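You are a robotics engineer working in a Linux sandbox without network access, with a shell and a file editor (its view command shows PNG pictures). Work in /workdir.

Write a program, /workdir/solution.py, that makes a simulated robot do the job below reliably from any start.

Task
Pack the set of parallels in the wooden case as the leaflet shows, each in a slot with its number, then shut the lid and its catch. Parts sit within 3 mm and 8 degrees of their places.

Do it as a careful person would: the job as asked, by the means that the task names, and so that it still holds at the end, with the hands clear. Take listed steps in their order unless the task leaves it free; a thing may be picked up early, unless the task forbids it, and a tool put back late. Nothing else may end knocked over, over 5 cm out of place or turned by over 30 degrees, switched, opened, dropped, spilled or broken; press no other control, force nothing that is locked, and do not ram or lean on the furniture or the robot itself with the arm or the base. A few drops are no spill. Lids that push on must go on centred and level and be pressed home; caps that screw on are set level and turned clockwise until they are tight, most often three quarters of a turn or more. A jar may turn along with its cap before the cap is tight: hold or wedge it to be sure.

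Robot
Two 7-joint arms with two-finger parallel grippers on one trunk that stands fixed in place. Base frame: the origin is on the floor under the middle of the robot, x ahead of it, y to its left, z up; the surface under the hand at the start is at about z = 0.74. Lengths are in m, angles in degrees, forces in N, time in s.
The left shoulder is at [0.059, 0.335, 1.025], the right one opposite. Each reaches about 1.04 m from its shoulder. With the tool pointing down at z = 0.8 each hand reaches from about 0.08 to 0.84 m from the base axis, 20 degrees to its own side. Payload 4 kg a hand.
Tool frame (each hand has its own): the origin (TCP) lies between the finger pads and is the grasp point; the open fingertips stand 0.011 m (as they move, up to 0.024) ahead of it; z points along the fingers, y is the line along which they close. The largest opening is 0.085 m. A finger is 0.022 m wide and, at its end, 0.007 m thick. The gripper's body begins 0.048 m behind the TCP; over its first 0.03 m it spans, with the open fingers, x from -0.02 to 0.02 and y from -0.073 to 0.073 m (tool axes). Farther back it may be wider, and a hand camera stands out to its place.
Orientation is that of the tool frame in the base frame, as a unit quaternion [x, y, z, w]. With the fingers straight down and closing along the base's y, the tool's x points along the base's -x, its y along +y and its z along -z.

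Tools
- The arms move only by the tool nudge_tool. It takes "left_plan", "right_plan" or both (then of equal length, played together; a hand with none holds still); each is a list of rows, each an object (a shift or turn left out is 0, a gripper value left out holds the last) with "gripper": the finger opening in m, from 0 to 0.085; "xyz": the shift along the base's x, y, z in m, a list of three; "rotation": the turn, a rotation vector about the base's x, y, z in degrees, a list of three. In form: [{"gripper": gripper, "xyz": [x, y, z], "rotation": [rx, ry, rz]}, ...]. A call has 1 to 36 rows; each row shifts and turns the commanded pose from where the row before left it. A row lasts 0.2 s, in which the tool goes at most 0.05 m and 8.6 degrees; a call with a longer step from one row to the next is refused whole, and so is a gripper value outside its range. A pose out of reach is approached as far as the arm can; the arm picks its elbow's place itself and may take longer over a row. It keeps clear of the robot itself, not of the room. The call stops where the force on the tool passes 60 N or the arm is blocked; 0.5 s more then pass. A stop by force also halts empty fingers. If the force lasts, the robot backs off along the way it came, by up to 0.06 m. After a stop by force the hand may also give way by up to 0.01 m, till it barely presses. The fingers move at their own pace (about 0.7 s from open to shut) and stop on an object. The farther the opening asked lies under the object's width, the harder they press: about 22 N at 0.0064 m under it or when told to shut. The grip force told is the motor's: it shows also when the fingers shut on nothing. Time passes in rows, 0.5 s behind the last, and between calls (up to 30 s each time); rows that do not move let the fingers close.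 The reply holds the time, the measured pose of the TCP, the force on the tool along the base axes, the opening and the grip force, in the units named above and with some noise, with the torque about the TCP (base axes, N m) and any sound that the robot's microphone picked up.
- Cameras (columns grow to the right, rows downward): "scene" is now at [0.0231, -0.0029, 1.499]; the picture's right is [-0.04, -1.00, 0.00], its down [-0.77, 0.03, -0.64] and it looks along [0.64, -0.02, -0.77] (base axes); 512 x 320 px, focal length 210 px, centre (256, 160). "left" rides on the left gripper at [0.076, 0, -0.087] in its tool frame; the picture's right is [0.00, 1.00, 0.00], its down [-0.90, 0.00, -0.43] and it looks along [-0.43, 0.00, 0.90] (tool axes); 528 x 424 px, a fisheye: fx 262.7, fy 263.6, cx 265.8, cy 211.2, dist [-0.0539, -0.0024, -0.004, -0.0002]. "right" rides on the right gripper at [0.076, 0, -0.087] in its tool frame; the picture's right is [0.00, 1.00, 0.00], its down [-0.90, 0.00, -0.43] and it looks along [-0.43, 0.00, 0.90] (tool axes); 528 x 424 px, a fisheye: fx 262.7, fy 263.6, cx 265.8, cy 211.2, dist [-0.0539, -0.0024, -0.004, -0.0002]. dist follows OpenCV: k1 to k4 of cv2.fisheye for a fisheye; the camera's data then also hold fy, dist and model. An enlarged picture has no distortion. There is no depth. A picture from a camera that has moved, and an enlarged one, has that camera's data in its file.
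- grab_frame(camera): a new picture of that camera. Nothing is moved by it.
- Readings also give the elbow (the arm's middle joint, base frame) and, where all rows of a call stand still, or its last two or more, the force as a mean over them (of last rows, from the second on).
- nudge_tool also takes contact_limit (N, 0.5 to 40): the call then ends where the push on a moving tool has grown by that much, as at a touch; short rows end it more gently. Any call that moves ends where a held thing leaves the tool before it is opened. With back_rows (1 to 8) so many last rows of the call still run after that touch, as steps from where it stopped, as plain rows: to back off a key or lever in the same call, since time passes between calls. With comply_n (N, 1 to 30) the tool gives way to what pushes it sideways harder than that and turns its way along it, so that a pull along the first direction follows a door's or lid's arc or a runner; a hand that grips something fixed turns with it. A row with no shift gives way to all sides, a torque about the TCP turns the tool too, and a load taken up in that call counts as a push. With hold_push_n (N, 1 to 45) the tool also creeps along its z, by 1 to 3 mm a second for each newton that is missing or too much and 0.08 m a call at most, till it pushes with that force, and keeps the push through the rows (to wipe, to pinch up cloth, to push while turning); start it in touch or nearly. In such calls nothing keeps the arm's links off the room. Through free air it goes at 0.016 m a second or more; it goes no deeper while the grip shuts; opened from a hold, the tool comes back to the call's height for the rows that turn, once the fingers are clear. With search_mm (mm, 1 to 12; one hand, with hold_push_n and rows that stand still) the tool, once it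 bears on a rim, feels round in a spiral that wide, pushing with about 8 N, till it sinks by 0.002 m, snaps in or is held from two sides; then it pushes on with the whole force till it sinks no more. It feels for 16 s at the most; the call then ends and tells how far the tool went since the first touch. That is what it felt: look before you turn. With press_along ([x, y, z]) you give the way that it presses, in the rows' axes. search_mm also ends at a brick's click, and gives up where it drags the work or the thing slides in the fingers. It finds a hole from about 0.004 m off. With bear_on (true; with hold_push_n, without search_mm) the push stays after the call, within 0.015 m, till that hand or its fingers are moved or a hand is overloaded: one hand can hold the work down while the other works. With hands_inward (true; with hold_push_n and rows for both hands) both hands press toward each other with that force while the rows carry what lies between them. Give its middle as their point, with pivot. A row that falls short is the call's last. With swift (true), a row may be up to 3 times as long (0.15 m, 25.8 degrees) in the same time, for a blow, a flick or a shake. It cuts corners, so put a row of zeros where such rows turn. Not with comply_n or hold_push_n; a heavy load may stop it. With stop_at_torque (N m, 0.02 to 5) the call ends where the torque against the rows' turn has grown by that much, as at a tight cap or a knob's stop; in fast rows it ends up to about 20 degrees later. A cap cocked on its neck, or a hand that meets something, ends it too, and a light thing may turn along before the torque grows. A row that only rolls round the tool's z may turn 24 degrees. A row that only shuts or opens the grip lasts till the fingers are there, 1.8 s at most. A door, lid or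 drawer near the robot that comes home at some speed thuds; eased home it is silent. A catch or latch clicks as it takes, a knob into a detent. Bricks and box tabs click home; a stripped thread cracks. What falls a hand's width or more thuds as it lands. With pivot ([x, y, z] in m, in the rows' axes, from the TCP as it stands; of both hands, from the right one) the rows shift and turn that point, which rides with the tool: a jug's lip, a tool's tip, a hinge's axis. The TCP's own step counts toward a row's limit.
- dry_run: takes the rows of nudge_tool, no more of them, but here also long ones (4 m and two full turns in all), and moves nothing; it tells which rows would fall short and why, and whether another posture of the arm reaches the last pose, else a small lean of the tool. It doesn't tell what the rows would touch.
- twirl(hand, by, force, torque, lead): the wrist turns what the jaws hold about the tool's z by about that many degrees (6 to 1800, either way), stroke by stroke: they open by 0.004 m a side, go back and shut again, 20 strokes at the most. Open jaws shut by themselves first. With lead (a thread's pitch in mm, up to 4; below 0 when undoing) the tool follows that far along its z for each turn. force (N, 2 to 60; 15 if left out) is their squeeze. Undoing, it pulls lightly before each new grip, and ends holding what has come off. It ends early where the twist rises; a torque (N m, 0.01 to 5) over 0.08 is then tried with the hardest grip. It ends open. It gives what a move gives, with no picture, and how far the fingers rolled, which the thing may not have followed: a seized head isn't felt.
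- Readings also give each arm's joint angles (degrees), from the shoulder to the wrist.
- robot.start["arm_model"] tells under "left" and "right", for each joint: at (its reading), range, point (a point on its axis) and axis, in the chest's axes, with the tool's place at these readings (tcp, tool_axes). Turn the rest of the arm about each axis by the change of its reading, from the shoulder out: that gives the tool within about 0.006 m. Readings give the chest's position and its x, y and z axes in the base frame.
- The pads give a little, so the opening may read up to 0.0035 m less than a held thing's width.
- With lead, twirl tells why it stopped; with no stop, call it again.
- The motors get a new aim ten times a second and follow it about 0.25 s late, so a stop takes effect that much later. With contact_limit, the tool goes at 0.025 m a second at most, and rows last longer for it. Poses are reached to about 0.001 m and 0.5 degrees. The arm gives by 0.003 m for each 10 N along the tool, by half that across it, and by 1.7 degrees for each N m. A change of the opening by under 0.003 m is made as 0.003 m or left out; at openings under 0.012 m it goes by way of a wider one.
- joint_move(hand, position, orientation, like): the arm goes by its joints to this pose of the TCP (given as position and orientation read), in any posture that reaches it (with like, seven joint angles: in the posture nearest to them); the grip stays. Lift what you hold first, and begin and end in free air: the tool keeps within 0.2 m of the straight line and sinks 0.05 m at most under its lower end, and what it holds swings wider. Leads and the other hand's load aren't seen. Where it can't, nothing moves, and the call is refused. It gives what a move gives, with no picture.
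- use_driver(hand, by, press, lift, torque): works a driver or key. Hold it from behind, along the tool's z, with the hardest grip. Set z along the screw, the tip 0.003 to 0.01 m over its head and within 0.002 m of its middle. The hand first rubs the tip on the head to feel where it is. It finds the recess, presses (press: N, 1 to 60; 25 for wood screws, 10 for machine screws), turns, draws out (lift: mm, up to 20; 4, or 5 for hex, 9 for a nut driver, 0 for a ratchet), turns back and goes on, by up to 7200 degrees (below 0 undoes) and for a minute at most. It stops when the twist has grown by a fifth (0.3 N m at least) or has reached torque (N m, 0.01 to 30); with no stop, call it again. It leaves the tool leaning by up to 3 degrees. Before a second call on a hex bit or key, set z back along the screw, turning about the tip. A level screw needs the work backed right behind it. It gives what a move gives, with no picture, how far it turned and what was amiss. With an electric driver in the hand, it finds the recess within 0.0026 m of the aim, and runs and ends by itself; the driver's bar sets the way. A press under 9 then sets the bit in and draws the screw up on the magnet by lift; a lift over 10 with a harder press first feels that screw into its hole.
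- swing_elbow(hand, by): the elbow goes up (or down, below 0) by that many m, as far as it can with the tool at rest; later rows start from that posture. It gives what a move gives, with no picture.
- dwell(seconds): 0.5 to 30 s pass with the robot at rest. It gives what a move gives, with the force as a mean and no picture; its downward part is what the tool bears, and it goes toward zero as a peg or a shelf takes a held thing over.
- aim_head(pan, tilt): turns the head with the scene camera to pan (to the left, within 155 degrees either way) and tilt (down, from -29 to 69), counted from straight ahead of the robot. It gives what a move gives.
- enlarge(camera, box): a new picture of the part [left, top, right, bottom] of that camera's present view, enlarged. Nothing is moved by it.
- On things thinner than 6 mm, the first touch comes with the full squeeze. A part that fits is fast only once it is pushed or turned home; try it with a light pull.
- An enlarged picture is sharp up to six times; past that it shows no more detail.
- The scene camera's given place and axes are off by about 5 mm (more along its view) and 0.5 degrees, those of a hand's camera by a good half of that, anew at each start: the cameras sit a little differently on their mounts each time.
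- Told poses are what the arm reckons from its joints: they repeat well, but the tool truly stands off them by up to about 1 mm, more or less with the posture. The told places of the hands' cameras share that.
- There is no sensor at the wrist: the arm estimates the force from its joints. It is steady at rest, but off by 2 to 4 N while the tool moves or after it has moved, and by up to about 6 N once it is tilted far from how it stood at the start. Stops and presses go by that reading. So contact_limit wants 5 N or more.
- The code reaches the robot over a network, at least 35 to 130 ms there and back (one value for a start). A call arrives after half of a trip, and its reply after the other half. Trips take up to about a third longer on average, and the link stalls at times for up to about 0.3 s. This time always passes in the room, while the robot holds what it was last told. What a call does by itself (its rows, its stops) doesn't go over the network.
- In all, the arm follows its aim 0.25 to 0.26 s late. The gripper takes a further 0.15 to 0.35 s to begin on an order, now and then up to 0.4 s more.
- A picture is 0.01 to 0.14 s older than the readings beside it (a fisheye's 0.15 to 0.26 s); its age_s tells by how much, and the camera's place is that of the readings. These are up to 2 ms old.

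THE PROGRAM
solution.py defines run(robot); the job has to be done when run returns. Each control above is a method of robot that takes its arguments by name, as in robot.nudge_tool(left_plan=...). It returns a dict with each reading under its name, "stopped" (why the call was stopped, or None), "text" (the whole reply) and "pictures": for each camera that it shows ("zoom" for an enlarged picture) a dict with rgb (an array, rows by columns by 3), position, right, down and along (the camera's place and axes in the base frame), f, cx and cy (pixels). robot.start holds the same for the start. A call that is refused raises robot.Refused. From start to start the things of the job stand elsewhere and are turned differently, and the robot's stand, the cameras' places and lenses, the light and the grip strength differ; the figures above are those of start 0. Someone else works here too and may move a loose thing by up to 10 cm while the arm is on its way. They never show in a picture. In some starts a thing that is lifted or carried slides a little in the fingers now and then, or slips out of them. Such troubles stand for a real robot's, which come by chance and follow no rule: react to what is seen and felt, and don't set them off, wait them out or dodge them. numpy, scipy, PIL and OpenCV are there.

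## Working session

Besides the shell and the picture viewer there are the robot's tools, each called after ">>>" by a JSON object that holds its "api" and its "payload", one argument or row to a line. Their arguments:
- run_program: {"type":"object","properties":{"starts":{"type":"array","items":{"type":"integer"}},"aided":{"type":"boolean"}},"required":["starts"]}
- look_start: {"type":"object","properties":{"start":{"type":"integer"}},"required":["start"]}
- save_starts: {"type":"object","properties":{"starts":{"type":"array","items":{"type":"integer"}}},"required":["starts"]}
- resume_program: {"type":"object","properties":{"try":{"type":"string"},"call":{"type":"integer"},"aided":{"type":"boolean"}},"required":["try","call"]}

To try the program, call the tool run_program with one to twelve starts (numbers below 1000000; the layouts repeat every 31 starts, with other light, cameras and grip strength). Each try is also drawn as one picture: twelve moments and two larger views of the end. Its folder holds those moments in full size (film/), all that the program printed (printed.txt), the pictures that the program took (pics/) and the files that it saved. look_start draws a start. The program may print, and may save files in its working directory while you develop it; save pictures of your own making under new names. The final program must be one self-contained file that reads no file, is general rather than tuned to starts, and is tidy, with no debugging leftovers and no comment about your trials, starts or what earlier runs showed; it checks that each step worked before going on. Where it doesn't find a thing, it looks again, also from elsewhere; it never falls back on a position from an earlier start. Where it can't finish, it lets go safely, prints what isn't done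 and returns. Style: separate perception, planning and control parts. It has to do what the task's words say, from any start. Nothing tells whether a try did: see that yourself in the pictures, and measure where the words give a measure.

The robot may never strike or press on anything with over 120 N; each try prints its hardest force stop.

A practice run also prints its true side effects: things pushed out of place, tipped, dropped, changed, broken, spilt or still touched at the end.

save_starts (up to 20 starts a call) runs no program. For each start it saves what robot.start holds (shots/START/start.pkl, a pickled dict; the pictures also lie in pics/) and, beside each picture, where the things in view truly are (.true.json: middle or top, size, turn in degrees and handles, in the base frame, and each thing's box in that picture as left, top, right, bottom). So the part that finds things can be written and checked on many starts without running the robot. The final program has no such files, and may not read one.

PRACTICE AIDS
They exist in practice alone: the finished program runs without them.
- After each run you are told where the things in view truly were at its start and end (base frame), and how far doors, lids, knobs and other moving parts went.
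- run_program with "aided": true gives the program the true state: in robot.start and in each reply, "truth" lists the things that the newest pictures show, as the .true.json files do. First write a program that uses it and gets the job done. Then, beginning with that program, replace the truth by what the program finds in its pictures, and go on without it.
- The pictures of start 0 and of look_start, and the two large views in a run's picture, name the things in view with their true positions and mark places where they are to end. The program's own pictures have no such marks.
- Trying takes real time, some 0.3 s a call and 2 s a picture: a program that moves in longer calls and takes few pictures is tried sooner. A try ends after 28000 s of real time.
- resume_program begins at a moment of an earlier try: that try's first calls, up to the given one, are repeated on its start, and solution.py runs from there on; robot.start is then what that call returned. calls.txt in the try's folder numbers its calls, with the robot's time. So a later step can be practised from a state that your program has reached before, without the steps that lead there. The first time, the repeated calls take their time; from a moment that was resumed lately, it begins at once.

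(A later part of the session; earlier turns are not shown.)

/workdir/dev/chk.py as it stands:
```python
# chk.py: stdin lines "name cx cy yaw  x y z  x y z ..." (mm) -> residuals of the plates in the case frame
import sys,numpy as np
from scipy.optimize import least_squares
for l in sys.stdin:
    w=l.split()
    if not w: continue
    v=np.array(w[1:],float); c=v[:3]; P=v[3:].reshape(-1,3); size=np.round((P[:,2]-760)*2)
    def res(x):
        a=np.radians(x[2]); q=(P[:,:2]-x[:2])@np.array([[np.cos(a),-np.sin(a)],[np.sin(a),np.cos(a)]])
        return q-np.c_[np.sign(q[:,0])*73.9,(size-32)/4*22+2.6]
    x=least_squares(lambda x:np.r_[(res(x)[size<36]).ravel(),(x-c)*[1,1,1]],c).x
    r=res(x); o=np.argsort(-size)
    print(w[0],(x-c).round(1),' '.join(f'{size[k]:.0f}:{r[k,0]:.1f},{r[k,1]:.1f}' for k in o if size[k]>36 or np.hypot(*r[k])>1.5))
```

>>> {"api": "run_program", "payload": {
  "starts": [374,375,376,377,378,379,380,381,382,383,384,385]
}}

```text
start 374: the program ran to its end; ended at 1005 s after 499 calls; force stops 0; side effects: none; picture: runs/051_start374/film.png
truly, at the start (base frame, m): wooden case middle [0.676, 0.027, 0.754], turned 79.0 degrees; steel parallel middle [0.486, 0.295, 0.76], turned -90.0 degrees; steel parallel middle [0.518, 0.295, 0.756], turned -90.0 degrees; steel parallel middle [0.55, 0.295, 0.766], turned -90.0 degrees; steel parallel middle [0.582, 0.295, 0.758], turned -90.0 degrees; steel parallel middle [0.614, 0.295, 0.764], turned -90.0 degrees; steel parallel middle [0.646, 0.295, 0.77], turned -90.0 degrees; steel parallel middle [0.678, 0.295, 0.762], turned -90.0 degrees; steel parallel middle [0.71, 0.295, 0.768], turned -90.0 degrees; steel parallel middle [0.486, -0.245, 0.758], turned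 -90.0 degrees; steel parallel middle [0.518, -0.245, 0.762], turned -90.0 degrees; steel parallel middle [0.55, -0.245, 0.756], turned -90.0 degrees; steel parallel middle [0.582, -0.245, 0.768], turned -90.0 degrees; steel parallel middle [0.614, -0.245, 0.76], turned -90.0 degrees; steel parallel middle [0.646, -0.245, 0.766], turned -90.0 degrees; steel parallel middle [0.678, -0.245, 0.77], turned -90.0 degrees
truly, at the end (base frame, m): wooden case middle [0.625, 0.029, 0.754], turned 79.0 degrees; steel parallel middle [0.669, 0.095, 0.773], turned 79.0 degrees; steel parallel middle [0.712, 0.087, 0.769], turned -101.0 degrees; steel parallel middle [0.604, 0.107, 0.779], turned 79.0 degrees; steel parallel middle [0.691, 0.093, 0.771], turned 80.0 degrees; steel parallel middle [0.626, 0.103, 0.777], turned -101.0 degrees; steel parallel middle [0.534, -0.03, 0.783], turned -101.0 degrees; steel parallel middle [0.647, 0.099, 0.775], turned -101.0 degrees; steel parallel middle [0.582, 0.112, 0.781], turned -101.0 degrees; steel parallel middle [0.62, -0.045, 0.775], turned -100.0 degrees; steel parallel middle [0.685, -0.057, 0.769], turned -101.0 degrees; steel parallel middle [0.556, -0.033, 0.781], turned -101.0 degrees; steel parallel middle [0.642, -0.049, 0.773], turned -101.0 degrees; steel parallel middle [0.577, -0.037, 0.779], turned -101.0 degrees; steel parallel middle [0.561, 0.117, 0.783], turned -101.0 degrees; steel parallel middle [0.599, -0.041, 0.777], turned -100.0 degrees
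Trouble: the 46 mm parallel slipped out of the fingers.
Trouble: the 30 mm parallel slipped out of the fingers.
Trouble: the 22 mm parallel slipped out of the fingers.
Trouble: the 22 mm parallel slipped out of the fingers.

start 375: the program ran to its end; ended at 875 s after 416 calls; force stops 0; side effects: none; picture: runs/051_start375/film.png
truly, at the start (base frame, m): wooden case middle [0.68, 0.015, 0.754], turned 36.0 degrees; steel parallel middle [0.486, 0.295, 0.76], turned -90.0 degrees; steel parallel middle [0.518, 0.295, 0.756], turned -90.0 degrees; steel parallel middle [0.55, 0.295, 0.766], turned -90.0 degrees; steel parallel middle [0.582, 0.295, 0.758], turned -90.0 degrees; steel parallel middle [0.614, 0.295, 0.764], turned -90.0 degrees; steel parallel middle [0.646, 0.295, 0.77], turned -90.0 degrees; steel parallel middle [0.678, 0.295, 0.762], turned -90.0 degrees; steel parallel middle [0.71, 0.295, 0.768], turned -90.0 degrees; steel parallel middle [0.486, -0.245, 0.758], turned -90.0 degrees; steel parallel middle [0.518, -0.245, 0.762], turned -90.0 degrees; steel parallel middle [0.55, -0.245, 0.756], turned -90.0 degrees; steel parallel middle [0.582, -0.245, 0.768], turned -90.0 degrees; steel parallel middle [0.614, -0.245, 0.76], turned -90.0 degrees; steel parallel middle [0.646, -0.245, 0.766], turned -90.0 degrees; steel parallel middle [0.678, -0.245, 0.77], turned -90.0 degrees
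truly, at the end (base frame, m): wooden case middle [0.659, 0.015, 0.754], turned 35.0 degrees; steel parallel middle [0.616, -0.052, 0.773], turned 35.0 degrees; steel parallel middle [0.64, -0.089, 0.769], turned 35.0 degrees; steel parallel middle [0.699, 0.087, 0.779], turned 35.0 degrees; steel parallel middle [0.603, -0.034, 0.775], turned -145.0 degrees; steel parallel middle [0.763, -0.003, 0.769], turned -145.0 degrees; steel parallel middle [0.566, 0.02, 0.781], turned -145.0 degrees; steel parallel middle [0.737, 0.033, 0.773], turned -145.0 degrees; steel parallel middle [0.578, 0.002, 0.779], turned -145.0 degrees; steel parallel middle [0.553, 0.038, 0.783], turned -145.0 degrees; steel parallel middle [0.591, -0.016, 0.777], turned -145.0 degrees; deburring stone middle [0.673, -0.005, 0.77], turned 34.0 degrees; light module middle [0.513, -0.5, 0.761], turned -90.0 degrees; light module middle [0.513, -0.59, 0.761], turned -90.0 degrees; light module middle [0.608, -0.5, 0.761], turned -90.0 degrees; light module middle [0.608, -0.59, 0.761], turned -90.0 degrees

start 376: the program ran to its end; ended at 895 s after 451 calls; force stops 0; side effects: none; picture: runs/051_start376/film.png
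truly, at the start (base frame, m): wooden case middle [0.733, -0.041, 0.754], turned 87.0 degrees; steel parallel middle [0.486, 0.245, 0.76], turned -90.0 degrees; steel parallel middle [0.518, 0.245, 0.756], turned -90.0 degrees; steel parallel middle [0.55, 0.245, 0.766], turned -90.0 degrees; steel parallel middle [0.582, 0.245, 0.758], turned -90.0 degrees; steel parallel middle [0.614, 0.245, 0.764], turned -90.0 degrees; steel parallel middle [0.646, 0.245, 0.77], turned -90.0 degrees; steel parallel middle [0.678, 0.245, 0.762], turned -90.0 degrees; steel parallel middle [0.71, 0.245, 0.768], turned -90.0 degrees; steel parallel middle [0.486, -0.295, 0.758], turned -90.0 degrees; steel parallel middle [0.518, -0.295, 0.762], turned -90.0 degrees; steel parallel middle [0.55, -0.295, 0.756], turned -90.0 degrees; steel parallel middle [0.582, -0.295, 0.768], turned -90.0 degrees; steel parallel middle [0.614, -0.295, 0.76], turned -90.0 degrees; steel parallel middle [0.646, -0.295, 0.766], turned -90.0 degrees; steel parallel middle [0.678, -0.295, 0.77], turned -90.0 degrees
truly, at the end (base frame, m): wooden case middle [0.587, -0.04, 0.754], turned 87.0 degrees; steel parallel middle [0.621, 0.032, 0.773], turned -93.0 degrees; steel parallel middle [0.665, 0.03, 0.769], turned -93.0 degrees; steel parallel middle [0.547, -0.113, 0.779], turned -93.0 degrees; steel parallel middle [0.643, 0.03, 0.771], turned -93.0 degrees; steel parallel middle [0.577, 0.034, 0.777], turned -93.0 degrees; steel parallel middle [0.503, -0.11, 0.783], turned -93.0 degrees; steel parallel middle [0.599, 0.033, 0.775], turned -93.0 degrees; steel parallel middle [0.525, -0.111, 0.781], turned -93.0 degrees; steel parallel middle [0.591, -0.113, 0.775], turned -93.0 degrees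; steel parallel middle [0.657, -0.117, 0.769], turned -93.0 degrees; steel parallel middle [0.533, 0.038, 0.781], turned -93.0 degrees; steel parallel middle [0.613, -0.115, 0.773], turned -93.0 degrees; steel parallel middle [0.555, 0.037, 0.779], turned -93.0 degrees; steel parallel middle [0.512, 0.039, 0.783], turned -93.0 degrees; steel parallel middle [0.569, -0.112, 0.777], turned -93.0 degrees
Trouble: the 34 mm parallel slipped out of the fingers.

start 377: the program ran to its end; ended at 1086 s after 480 calls; force stops 0; side effects: none; picture: runs/051_start377/film.png
truly, at the start (base frame, m): wooden case middle [0.692, 0.086, 0.754], turned 178.0 degrees; steel parallel middle [0.536, 0.345, 0.76], turned -90.0 degrees; steel parallel middle [0.568, 0.345, 0.756], turned -90.0 degrees; steel parallel middle [0.6, 0.345, 0.766], turned -90.0 degrees; steel parallel middle [0.632, 0.345, 0.758], turned -90.0 degrees; steel parallel middle [0.664, 0.345, 0.764], turned -90.0 degrees; steel parallel middle [0.696, 0.345, 0.77], turned -90.0 degrees; steel parallel middle [0.728, 0.345, 0.762], turned -90.0 degrees; steel parallel middle [0.76, 0.345, 0.768], turned -90.0 degrees; steel parallel middle [0.536, -0.195, 0.758], turned -90.0 degrees; steel parallel middle [0.568, -0.195, 0.762], turned -90.0 degrees; steel parallel middle [0.6, -0.195, 0.756], turned -90.0 degrees; steel parallel middle [0.632, -0.195, 0.768], turned -90.0 degrees; steel parallel middle [0.664, -0.195, 0.76], turned -90.0 degrees; steel parallel middle [0.696, -0.195, 0.766], turned -90.0 degrees; steel parallel middle [0.728, -0.195, 0.77], turned -90.0 degrees
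truly, at the end (base frame, m): wooden case middle [0.692, 0.086, 0.754], turned 178.0 degrees; steel parallel middle [0.767, 0.114, 0.773], turned 178.0 degrees; steel parallel middle [0.768, 0.158, 0.769], turned 178.0 degrees; steel parallel middle [0.766, 0.048, 0.779], turned 178.0 degrees; steel parallel middle [0.768, 0.136, 0.771], turned -2.0 degrees; steel parallel middle [0.765, 0.07, 0.777], turned 178.0 degrees; steel parallel middle [0.764, 0.004, 0.783], turned 178.0 degrees; steel parallel middle [0.765, 0.092, 0.775], turned 178.0 degrees; steel parallel middle [0.765, 0.026, 0.781], turned 178.0 degrees; steel parallel middle [0.618, 0.14, 0.771], turned 178.0 degrees; steel parallel middle [0.619, 0.096, 0.775], turned 178.0 degrees; steel parallel middle [0.621, 0.162, 0.769], turned 178.0 degrees; steel parallel middle [0.617, 0.03, 0.781], turned -2.0 degrees; steel parallel middle [0.619, 0.118, 0.773], turned 178.0 degrees; steel parallel middle [0.618, 0.052, 0.779], turned -2.0 degrees; steel parallel middle [0.616, 0.009, 0.783], turned 178.0 degrees
Trouble: the 38 mm parallel slipped out of the fingers.
Trouble: the 38 mm parallel did not come between the fingers.
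Trouble: the 30 mm parallel slipped out of the fingers.
Trouble: the 22 mm parallel is not where it was.
Trouble: the 22 mm parallel slipped out of the fingers.

start 378: the program ran to its end; ended at 843 s after 404 calls; force stops 0; side effects: none; picture: runs/051_start378/film.png
truly, at the start (base frame, m): wooden case middle [0.669, -0.057, 0.754], turned -2.0 degrees; steel parallel middle [0.486, 0.295, 0.76], turned -90.0 degrees; steel parallel middle [0.518, 0.295, 0.756], turned -90.0 degrees; steel parallel middle [0.55, 0.295, 0.766], turned -90.0 degrees; steel parallel middle [0.582, 0.295, 0.758], turned -90.0 degrees; steel parallel middle [0.614, 0.295, 0.764], turned -90.0 degrees; steel parallel middle [0.646, 0.295, 0.77], turned -90.0 degrees; steel parallel middle [0.678, 0.295, 0.762], turned -90.0 degrees; steel parallel middle [0.71, 0.295, 0.768], turned -90.0 degrees; steel parallel middle [0.486, -0.245, 0.758], turned -90.0 degrees; steel parallel middle [0.518, -0.245, 0.762], turned -90.0 degrees; steel parallel middle [0.55, -0.245, 0.756], turned -90.0 degrees; steel parallel middle [0.582, -0.245, 0.768], turned -90.0 degrees; steel parallel middle [0.614, -0.245, 0.76], turned -90.0 degrees; steel parallel middle [0.646, -0.245, 0.766], turned -90.0 degrees; steel parallel middle [0.678, -0.245, 0.77], turned -90.0 degrees
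truly, at the end (base frame, m): wooden case middle [0.669, -0.057, 0.754], turned -2.0 degrees; steel parallel middle [0.595, -0.084, 0.773], turned -2.0 degrees; steel parallel middle [0.593, -0.128, 0.769], turned -2.0 degrees; steel parallel middle [0.598, -0.018, 0.779], turned -2.0 degrees; steel parallel middle [0.594, -0.106, 0.771], turned -2.0 degrees; steel parallel middle [0.597, -0.04, 0.777], turned -2.0 degrees; steel parallel middle [0.747, 0.019, 0.783], turned -2.0 degrees; steel parallel middle [0.596, -0.062, 0.775], turned -2.0 degrees; steel parallel middle [0.746, -0.002, 0.781], turned -2.0 degrees; steel parallel middle [0.742, -0.112, 0.771], turned 178.0 degrees; steel parallel middle [0.744, -0.068, 0.775], turned 178.0 degrees; steel parallel middle [0.741, -0.134, 0.769], turned 178.0 degrees; steel parallel middle [0.599, 0.004, 0.781], turned 178.0 degrees; steel parallel middle [0.743, -0.09, 0.773], turned 178.0 degrees; steel parallel middle [0.744, -0.024, 0.779], turned 178.0 degrees; steel parallel middle [0.6, 0.028, 0.783], turned 178.0 degrees

start 379: the program ran to its end; ended at 897 s after 425 calls; force stops 0; side effects: none; picture: runs/051_start379/film.png
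truly, at the start (base frame, m): wooden case middle [0.62, 0.006, 0.754], turned -12.0 degrees; steel parallel middle [0.486, 0.295, 0.76], turned -90.0 degrees; steel parallel middle [0.518, 0.295, 0.756], turned -90.0 degrees; steel parallel middle [0.55, 0.295, 0.766], turned -90.0 degrees; steel parallel middle [0.582, 0.295, 0.758], turned -90.0 degrees; steel parallel middle [0.614, 0.295, 0.764], turned -90.0 degrees; steel parallel middle [0.646, 0.295, 0.77], turned -90.0 degrees; steel parallel middle [0.678, 0.295, 0.762], turned -90.0 degrees; steel parallel middle [0.71, 0.295, 0.768], turned -90.0 degrees; steel parallel middle [0.486, -0.245, 0.758], turned -90.0 degrees; steel parallel middle [0.518, -0.245, 0.762], turned -90.0 degrees; steel parallel middle [0.55, -0.245, 0.756], turned -90.0 degrees; steel parallel middle [0.582, -0.245, 0.768], turned -90.0 degrees; steel parallel middle [0.614, -0.245, 0.76], turned -90.0 degrees; steel parallel middle [0.646, -0.245, 0.766], turned -90.0 degrees; steel parallel middle [0.678, -0.245, 0.77], turned -90.0 degrees
truly, at the end (base frame, m): wooden case middle [0.621, 0.006, 0.754], turned -12.0 degrees; steel parallel middle [0.556, 0.056, 0.779], turned 168.0 degrees; steel parallel middle [0.538, -0.031, 0.771], turned 168.0 degrees; steel parallel middle [0.71, 0.069, 0.783], turned -11.0 degrees; steel parallel middle [0.547, 0.013, 0.775], turned -12.0 degrees; steel parallel middle [0.56, 0.077, 0.781], turned -12.0 degrees; steel parallel middle [0.692, -0.017, 0.775], turned 168.0 degrees; steel parallel middle [0.679, -0.082, 0.769], turned 168.0 degrees; steel parallel middle [0.704, 0.048, 0.781], turned 168.0 degrees; steel parallel middle [0.686, -0.038, 0.773], turned 168.0 degrees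; steel parallel middle [0.699, 0.027, 0.779], turned 168.0 degrees; steel parallel middle [0.565, 0.099, 0.783], turned 168.0 degrees; steel parallel middle [0.551, 0.034, 0.777], turned 168.0 degrees; oil phial middle [0.632, 0.059, 0.782], turned 121.0 degrees; deburring stone middle [0.616, -0.018, 0.77], turned -12.0 degrees; light module middle [0.513, -0.5, 0.761], turned -90.0 degrees
Trouble: the 42 mm parallel slipped out of the fingers.

start 380: the program ran to its end; ended at 965 s after 443 calls; force stops 0; side effects: none; picture: runs/051_start380/film.png
truly, at the start (base frame, m): wooden case middle [0.722, -0.113, 0.754], turned 150.0 degrees; steel parallel middle [0.486, 0.195, 0.76], turned -90.0 degrees; steel parallel middle [0.518, 0.195, 0.756], turned -90.0 degrees; steel parallel middle [0.55, 0.195, 0.766], turned -90.0 degrees; steel parallel middle [0.582, 0.195, 0.758], turned -90.0 degrees; steel parallel middle [0.614, 0.195, 0.764], turned -90.0 degrees; steel parallel middle [0.646, 0.195, 0.77], turned -90.0 degrees; steel parallel middle [0.678, 0.195, 0.762], turned -90.0 degrees; steel parallel middle [0.71, 0.195, 0.768], turned -90.0 degrees; steel parallel middle [0.486, -0.345, 0.758], turned -90.0 degrees; steel parallel middle [0.518, -0.345, 0.762], turned -90.0 degrees; steel parallel middle [0.55, -0.345, 0.756], turned -90.0 degrees; steel parallel middle [0.582, -0.345, 0.768], turned -90.0 degrees; steel parallel middle [0.614, -0.345, 0.76], turned -90.0 degrees; steel parallel middle [0.646, -0.345, 0.766], turned -90.0 degrees; steel parallel middle [0.678, -0.345, 0.77], turned -90.0 degrees
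truly, at the end (base frame, m): wooden case middle [0.7, -0.092, 0.754], turned 151.0 degrees; steel parallel middle [0.649, -0.029, 0.773], turned -29.0 degrees; steel parallel middle [0.801, -0.063, 0.769], turned -29.0 degrees; steel parallel middle [0.748, -0.159, 0.779], turned 151.0 degrees; steel parallel middle [0.661, -0.01, 0.771], turned -29.0 degrees; steel parallel middle [0.628, -0.068, 0.777], turned -29.0 degrees; steel parallel middle [0.597, -0.126, 0.783], turned -29.0 degrees; steel parallel middle [0.638, -0.048, 0.775], turned -29.0 degrees; steel parallel middle [0.608, -0.107, 0.781], turned -29.0 degrees; oil phial middle [0.675, -0.139, 0.782], turned -45.0 degrees; deburring stone middle [0.711, -0.07, 0.77], turned 151.0 degrees; light module middle [0.513, -0.6, 0.761], turned -90.0 degrees; guide bar middle [0.603, 0.509, 0.746], turned 0.0 degrees; light module middle [0.608, -0.6, 0.761], turned -90.0 degrees; light module middle [0.513, -0.69, 0.761], turned -90.0 degrees; guide bar middle [0.603, 0.561, 0.746], turned 0.0 degrees
Trouble: the oilstone had to be pushed.

start 381: the program ran to its end; ended at 979 s after 449 calls; force stops 0; side effects: none; picture: runs/051_start381/film.png
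truly, at the start (base frame, m): wooden case middle [0.62, 0.036, 0.754], turned -172.0 degrees; steel parallel middle [0.486, 0.295, 0.76], turned -90.0 degrees; steel parallel middle [0.518, 0.295, 0.756], turned -90.0 degrees; steel parallel middle [0.55, 0.295, 0.766], turned -90.0 degrees; steel parallel middle [0.582, 0.295, 0.758], turned -90.0 degrees; steel parallel middle [0.614, 0.295, 0.764], turned -90.0 degrees; steel parallel middle [0.646, 0.295, 0.77], turned -90.0 degrees; steel parallel middle [0.678, 0.295, 0.762], turned -90.0 degrees; steel parallel middle [0.71, 0.295, 0.768], turned -90.0 degrees; steel parallel middle [0.486, -0.245, 0.758], turned -90.0 degrees; steel parallel middle [0.518, -0.245, 0.762], turned -90.0 degrees; steel parallel middle [0.55, -0.245, 0.756], turned -90.0 degrees; steel parallel middle [0.582, -0.245, 0.768], turned -90.0 degrees; steel parallel middle [0.614, -0.245, 0.76], turned -90.0 degrees; steel parallel middle [0.646, -0.245, 0.766], turned -90.0 degrees; steel parallel middle [0.678, -0.245, 0.77], turned -90.0 degrees
truly, at the end (base frame, m): wooden case middle [0.62, 0.036, 0.754], turned -172.0 degrees; steel parallel middle [0.69, 0.077, 0.773], turned 8.0 degrees; steel parallel middle [0.684, 0.12, 0.769], turned 8.0 degrees; steel parallel middle [0.553, -0.009, 0.779], turned 8.0 degrees; steel parallel middle [0.687, 0.099, 0.771], turned 8.0 degrees; steel parallel middle [0.696, 0.033, 0.777], turned 8.0 degrees; steel parallel middle [0.559, -0.053, 0.783], turned 8.0 degrees; steel parallel middle [0.547, 0.034, 0.775], turned 8.0 degrees; steel parallel middle [0.702, -0.01, 0.781], turned 8.0 degrees; steel parallel middle [0.706, -0.032, 0.783], turned -172.0 degrees; oil phial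 middle [0.628, -0.018, 0.782], turned 131.0 degrees; deburring stone middle [0.617, 0.063, 0.77], turned 8.0 degrees; light module middle [0.513, -0.5, 0.761], turned -90.0 degrees; light module middle [0.513, -0.59, 0.761], turned -90.0 degrees; light module middle [0.608, -0.5, 0.761], turned -90.0 degrees; light module middle [0.608, -0.59, 0.761], turned -90.0 degrees
Trouble: the 42 mm parallel slipped out of the fingers.
Trouble: the 34 mm parallel slipped out of the fingers.

start 382: the program ran to its end; ended at 925 s after 422 calls; force stops 0; side effects: none; picture: runs/051_start382/film.png
truly, at the start (base frame, m): wooden case middle [0.684, -0.003, 0.754], turned 165.0 degrees; steel parallel middle [0.486, 0.295, 0.76], turned -90.0 degrees; steel parallel middle [0.518, 0.295, 0.756], turned -90.0 degrees; steel parallel middle [0.55, 0.295, 0.766], turned -90.0 degrees; steel parallel middle [0.582, 0.295, 0.758], turned -90.0 degrees; steel parallel middle [0.614, 0.295, 0.764], turned -90.0 degrees; steel parallel middle [0.646, 0.295, 0.77], turned -90.0 degrees; steel parallel middle [0.678, 0.295, 0.762], turned -90.0 degrees; steel parallel middle [0.71, 0.295, 0.768], turned -90.0 degrees; steel parallel middle [0.486, -0.245, 0.758], turned -90.0 degrees; steel parallel middle [0.518, -0.245, 0.762], turned -90.0 degrees; steel parallel middle [0.55, -0.245, 0.756], turned -90.0 degrees; steel parallel middle [0.582, -0.245, 0.768], turned -90.0 degrees; steel parallel middle [0.614, -0.245, 0.76], turned -90.0 degrees; steel parallel middle [0.646, -0.245, 0.766], turned -90.0 degrees; steel parallel middle [0.678, -0.245, 0.77], turned -90.0 degrees
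truly, at the end (base frame, m): wooden case middle [0.661, -0.002, 0.754], turned 166.0 degrees; steel parallel middle [0.739, 0.01, 0.773], turned -14.0 degrees; steel parallel middle [0.75, 0.053, 0.769], turned -14.0 degrees; steel parallel middle [0.582, -0.02, 0.779], turned -13.0 degrees; steel parallel middle [0.745, 0.032, 0.771], turned -14.0 degrees; steel parallel middle [0.587, 0.002, 0.777], turned -13.0 degrees; steel parallel middle [0.715, -0.097, 0.783], turned -14.0 degrees; steel parallel middle [0.735, -0.011, 0.775], turned -14.0 degrees; steel parallel middle [0.576, -0.041, 0.781], turned -14.0 degrees; deburring stone middle [0.668, 0.023, 0.77], turned 166.0 degrees; light module middle [0.513, -0.5, 0.761], turned -90.0 degrees; light module middle [0.513, -0.59, 0.761], turned -90.0 degrees; light module middle [0.608, -0.5, 0.761], turned -90.0 degrees; light module middle [0.608, -0.59, 0.761], turned -90.0 degrees; terminal housing middle [0.513, -0.68, 0.761], turned -90.0 degrees; guide bar middle [0.603, 0.609, 0.746], turned 0.0 degrees

start 383: the program ran to its end; ended at 979 s after 434 calls; force stops 0; side effects: none; picture: runs/051_start383/film.png
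truly, at the start (base frame, m): wooden case middle [0.616, 0.033, 0.754], turned 170.0 degrees; steel parallel middle [0.486, 0.345, 0.76], turned -90.0 degrees; steel parallel middle [0.518, 0.345, 0.756], turned -90.0 degrees; steel parallel middle [0.55, 0.345, 0.766], turned -90.0 degrees; steel parallel middle [0.582, 0.345, 0.758], turned -90.0 degrees; steel parallel middle [0.614, 0.345, 0.764], turned -90.0 degrees; steel parallel middle [0.646, 0.345, 0.77], turned -90.0 degrees; steel parallel middle [0.678, 0.345, 0.762], turned -90.0 degrees; steel parallel middle [0.71, 0.345, 0.768], turned -90.0 degrees; steel parallel middle [0.486, -0.195, 0.758], turned -90.0 degrees; steel parallel middle [0.518, -0.195, 0.762], turned -90.0 degrees; steel parallel middle [0.55, -0.195, 0.756], turned -90.0 degrees; steel parallel middle [0.582, -0.195, 0.768], turned -90.0 degrees; steel parallel middle [0.614, -0.195, 0.76], turned -90.0 degrees; steel parallel middle [0.646, -0.195, 0.766], turned -90.0 degrees; steel parallel middle [0.678, -0.195, 0.77], turned -90.0 degrees
truly, at the end (base frame, m): wooden case middle [0.616, 0.033, 0.754], turned 170.0 degrees; steel parallel middle [0.694, 0.051, 0.773], turned 170.0 degrees; steel parallel middle [0.703, 0.094, 0.769], turned 170.0 degrees; steel parallel middle [0.538, 0.01, 0.779], turned 170.0 degrees; steel parallel middle [0.699, 0.072, 0.771], turned 170.0 degrees; steel parallel middle [0.542, 0.032, 0.777], turned 170.0 degrees; steel parallel middle [0.677, -0.058, 0.783], turned 170.0 degrees; steel parallel middle [0.692, 0.029, 0.775], turned 170.0 degrees; steel parallel middle [0.535, -0.012, 0.781], turned 170.0 degrees; oil phial middle [0.608, -0.022, 0.782], turned 144.0 degrees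; deburring stone middle [0.621, 0.057, 0.77], turned -10.0 degrees; light module middle [0.513, -0.45, 0.761], turned -90.0 degrees; light module middle [0.513, -0.54, 0.761], turned -90.0 degrees; light module middle [0.608, -0.45, 0.761], turned -90.0 degrees; terminal housing middle [0.513, -0.63, 0.761], turned -90.0 degrees; light module middle [0.608, -0.54, 0.761], turned -90.0 degrees
Trouble: the 42 mm parallel slipped out of the fingers.
Trouble: the 42 mm parallel slipped out of the fingers.

start 384: the program ran to its end; ended at 991 s after 452 calls; force stops 0; side effects: none; picture: runs/051_start384/film.png
truly, at the start (base frame, m): wooden case middle [0.597, -0.014, 0.754], turned -7.0 degrees; steel parallel middle [0.486, 0.295, 0.76], turned -90.0 degrees; steel parallel middle [0.518, 0.295, 0.756], turned -90.0 degrees; steel parallel middle [0.55, 0.295, 0.766], turned -90.0 degrees; steel parallel middle [0.582, 0.295, 0.758], turned -90.0 degrees; steel parallel middle [0.614, 0.295, 0.764], turned -90.0 degrees; steel parallel middle [0.646, 0.295, 0.77], turned -90.0 degrees; steel parallel middle [0.678, 0.295, 0.762], turned -90.0 degrees; steel parallel middle [0.71, 0.295, 0.768], turned -90.0 degrees; steel parallel middle [0.486, -0.245, 0.758], turned -90.0 degrees; steel parallel middle [0.518, -0.245, 0.762], turned -90.0 degrees; steel parallel middle [0.55, -0.245, 0.756], turned -90.0 degrees; steel parallel middle [0.582, -0.245, 0.768], turned -90.0 degrees; steel parallel middle [0.614, -0.245, 0.76], turned -90.0 degrees; steel parallel middle [0.646, -0.245, 0.766], turned -90.0 degrees; steel parallel middle [0.678, -0.245, 0.77], turned -90.0 degrees
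truly, at the end (base frame, m): wooden case middle [0.597, -0.014, 0.754], turned -7.0 degrees; steel parallel middle [0.521, -0.035, 0.773], turned -7.0 degrees; steel parallel middle [0.515, -0.079, 0.769], turned -7.0 degrees; steel parallel middle [0.676, 0.012, 0.779], turned 173.0 degrees; steel parallel middle [0.518, -0.057, 0.771], turned -7.0 degrees; steel parallel middle [0.526, 0.008, 0.777], turned -7.0 degrees; steel parallel middle [0.682, 0.055, 0.783], turned -7.0 degrees; steel parallel middle [0.524, -0.013, 0.775], turned -7.0 degrees; steel parallel middle [0.679, 0.033, 0.781], turned -7.0 degrees; steel parallel middle [0.671, -0.032, 0.775], turned 173.0 degrees; steel parallel middle [0.662, -0.098, 0.769], turned 173.0 degrees; steel parallel middle [0.532, 0.052, 0.781], turned 173.0 degrees; steel parallel middle [0.668, -0.054, 0.773], turned 173.0 degrees; steel parallel middle [0.529, 0.03, 0.779], turned 173.0 degrees; steel parallel middle [0.535, 0.074, 0.783], turned 173.0 degrees; steel parallel middle [0.672, -0.01, 0.777], turned 173.0 degrees
Trouble: the oil bottle slipped out of the fingers.
Trouble: the 38 mm parallel slipped out of the fingers.
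Trouble: the 38 mm parallel slipped out of the fingers.

start 385: the program ran to its end; ended at 924 s after 422 calls; force stops 0; side effects: none; picture: runs/051_start385/film.png
truly, at the start (base frame, m): wooden case middle [0.664, 0.036, 0.754], turned 176.0 degrees; steel parallel middle [0.486, 0.295, 0.76], turned -90.0 degrees; steel parallel middle [0.518, 0.295, 0.756], turned -90.0 degrees; steel parallel middle [0.55, 0.295, 0.766], turned -90.0 degrees; steel parallel middle [0.582, 0.295, 0.758], turned -90.0 degrees; steel parallel middle [0.614, 0.295, 0.764], turned -90.0 degrees; steel parallel middle [0.646, 0.295, 0.77], turned -90.0 degrees; steel parallel middle [0.678, 0.295, 0.762], turned -90.0 degrees; steel parallel middle [0.71, 0.295, 0.768], turned -90.0 degrees; steel parallel middle [0.486, -0.245, 0.758], turned -90.0 degrees; steel parallel middle [0.518, -0.245, 0.762], turned -90.0 degrees; steel parallel middle [0.55, -0.245, 0.756], turned -90.0 degrees; steel parallel middle [0.582, -0.245, 0.768], turned -90.0 degrees; steel parallel middle [0.614, -0.245, 0.76], turned -90.0 degrees; steel parallel middle [0.646, -0.245, 0.766], turned -90.0 degrees; steel parallel middle [0.678, -0.245, 0.77], turned -90.0 degrees
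truly, at the end (base frame, m): wooden case middle [0.664, 0.036, 0.754], turned 176.0 degrees; steel parallel middle [0.741, 0.062, 0.773], turned -4.0 degrees; steel parallel middle [0.744, 0.106, 0.769], turned -4.0 degrees; steel parallel middle [0.589, 0.006, 0.779], turned -4.0 degrees; steel parallel middle [0.742, 0.084, 0.771], turned -4.0 degrees; steel parallel middle [0.737, 0.018, 0.777], turned -4.0 degrees; steel parallel middle [0.586, -0.038, 0.783], turned -4.0 degrees; steel parallel middle [0.738, 0.04, 0.775], turned -4.0 degrees; steel parallel middle [0.588, -0.016, 0.781], turned -4.0 degrees; steel parallel middle [0.734, -0.026, 0.781], turned 176.0 degrees; oil phial middle [0.661, -0.018, 0.782], turned 180.0 degrees; deburring stone middle [0.666, 0.062, 0.77], turned -4.0 degrees; light module middle [0.513, -0.5, 0.761], turned -90.0 degrees; light module middle [0.513, -0.59, 0.761], turned -90.0 degrees; light module middle [0.608, -0.5, 0.761], turned -90.0 degrees; light module middle [0.608, -0.59, 0.761], turned -90.0 degrees
Trouble: the 26 mm parallel slipped out of the fingers.
```

```bash
cd /workdir && export OMP_NUM_THREADS=1; python3 dev/chk.py <<'E'
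374 625 29 79  669 95 773 712 87 769 604 107 779 691 93 771 626 103 777 534 -30 783 647 99 775 582 112 781 620 -45 775 685 -57 769 556 -33 781 642 -49 773 577 -37 779 561 117 783 599 -41 777
375 659 15 35  616 -52 773 640 -89 769 699 87 779 603 -34 775 763 -3 769 566 20 781 737 33 773 578 2 779 553 38 783 591 -16 777
376 587 -40 87  621 32 773 665 30 769 547 -113 779 643 30 771 577 34 777 503 -110 783 599 33 775 525 -111 781 591 -113 775 657 -117 769 533 38 781 613 -115 773 555 37 779 512 39 783 569 -112 777
377 692 86 178  767 114 773 768 158 769 766 48 779 768 136 771 765 70 777 764 4 783 765 92 775 765 26 781 618 140 771 619 96 775 621 162 769 617 30 781 619 118 773 618 52 779 616 9 783
378 669 -57 -2  595 -84 773 593 -128 769 598 -18 779 594 -106 771 597 -40 777 747 19 783 596 -62 775 746 -2 781 742 -112 771 744 -68 775 741 -134 769 599 4 781 743 -90 773 744 -24 779 600 28 783
379 621 6 -12  556 56 779 538 -31 771 710 69 783 547 13 775 560 77 781 692 -17 775 679 -82 769 704 48 781 686 -38 773 699 27 779 565 99 783 551 34 777
380 700 -92 151  649 -29 773 801 -63 769 748 -159 779 661 -10 771 628 -68 777 597 -126 783 638 -48 775 608 -107 781
381 620 36 -172  690 77 773 684 120 769 553 -9 779 687 99 771 696 33 777 559 -53 783 547 34 775 702 -10 781 706 -32 783
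382 661 -2 166  739 10 773 750 53 769 582 -20 779 745 32 771 587 2 777 715 -97 783 735 -11 775 576 -41 781
383 616 33 170  694 51 773 703 94 769 538 10 779 699 72 771 542 32 777 677 -58 783 692 29 775 535 -12 781
384 597 -14 -7  521 -35 773 515 -79 769 676 12 779 518 -57 771 526 8 777 682 55 783 524 -13 775 679 33 781 671 -32 775 662 -98 769 532 52 781 668 -54 773 529 30 779 535 74 783 672 -10 777
385 664 36 176  741 62 773 744 106 769 589 6 779 742 84 771 737 18 777 586 -38 783 738 40 775 588 -16 781 734 -26 781
E
python3 - <<'E'
import cv2,glob,numpy as np
for name,run,ss in (('a','051',range(374,380)),('b','051',range(380,386)),('c','050',[363,364,365,366,367,368]),('d','050',[369,370,371,372,373,392])):
    ims=[]
    for s in ss:
        fs=sorted(glob.glob(f'/workdir/runs/{run}_start{s}/pics/*.png'),key=lambda f:int(f.split('/')[-1].split('_')[0]))
        im=cv2.imread(fs[-2]); 
        im=cv2.resize(im,(660,530),interpolation=cv2.INTER_AREA); cv2.putText(im,str(s),(5,40),0,0.8,(0,0,255),2); ims.append(im)
    cv2.imwrite(f'/workdir/pics/open_{name}.png',np.vstack([np.hstack(ims[i:i+3]) for i in range(0,6,3)]))
ims=[]
for s in range(374,386):
    f=sorted(glob.glob(f'/workdir/runs/051_start{s}/film/*.png'))[-1]
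    im=cv2.resize(cv2.imread(f),(500,312),interpolation=cv2.INTER_AREA); cv2.putText(im,str(s),(5,40),0,0.8,(0,0,255),2); ims.append(im)
cv2.imwrite('/workdir/pics/end051.png',np.vstack([np.hstack(ims[i:i+4]) for i in range(0,12,4)]))
E
```

```text
374 [ 0.5 -0.2  0.4] 46:-0.7,-0.5 46:1.0,0.0 42:0.4,-0.6 42:-0.1,0.5 38:-1.0,-0.1 38:0.3,-0.0
375 [ 0.   0.2 -0. ] 46:0.1,-0.2 42:0.4,-0.4 38:-0.0,0.0 38:0.0,0.3
376 [-0.3  0.2 -0.1] 46:-0.8,0.1 46:0.7,-0.7 42:0.9,0.2 42:-0.5,0.1 38:-1.3,0.0 38:1.1,0.2
377 [-0.1 -0.3  0.4] 46:-0.5,-0.0 46:-0.2,-0.8 42:-0.6,0.2 42:-0.9,-0.0 38:-1.2,-0.1 38:-1.0,0.2 22:1.5,0.2
378 [ 1.1  0.3 -0.3] 46:-0.1,-0.9 46:0.5,2.2 42:0.5,0.2 42:-0.2,0.1 38:0.3,0.1 38:-1.3,0.0
379 [-0.1  0.   0.5] 46:0.9,-0.1 46:0.6,0.4 42:-0.8,0.1 42:0.1,-0.2 38:-1.5,0.5 38:0.4,0.4
380 [-0.6  0.2 -0.2] 46:-1.1,0.2 42:-1.5,0.2 38:-1.3,-0.6
381 [1.  0.2 0.1] 46:-0.0,0.1 46:-0.7,-0.1 42:0.1,-0.5 38:-0.3,-0.3
382 [-0.  -0.   0.5] 46:-0.8,0.2 42:-0.4,0.2 38:-1.3,0.3
383 [1.  0.1 0.3] 46:-0.7,0.0 42:-0.8,0.8 38:0.0,0.6
384 [ 0.9 -0.4 -0.2] 46:0.8,-0.2 46:0.4,0.2 42:0.2,-0.0 42:0.6,-0.4 38:0.3,0.4 38:-0.0,-0.2
385 [ 0.4  0.8 -0.1] 46:-1.0,0.5 42:-1.4,0.5 42:0.1,0.1 38:-0.8,0.4
```

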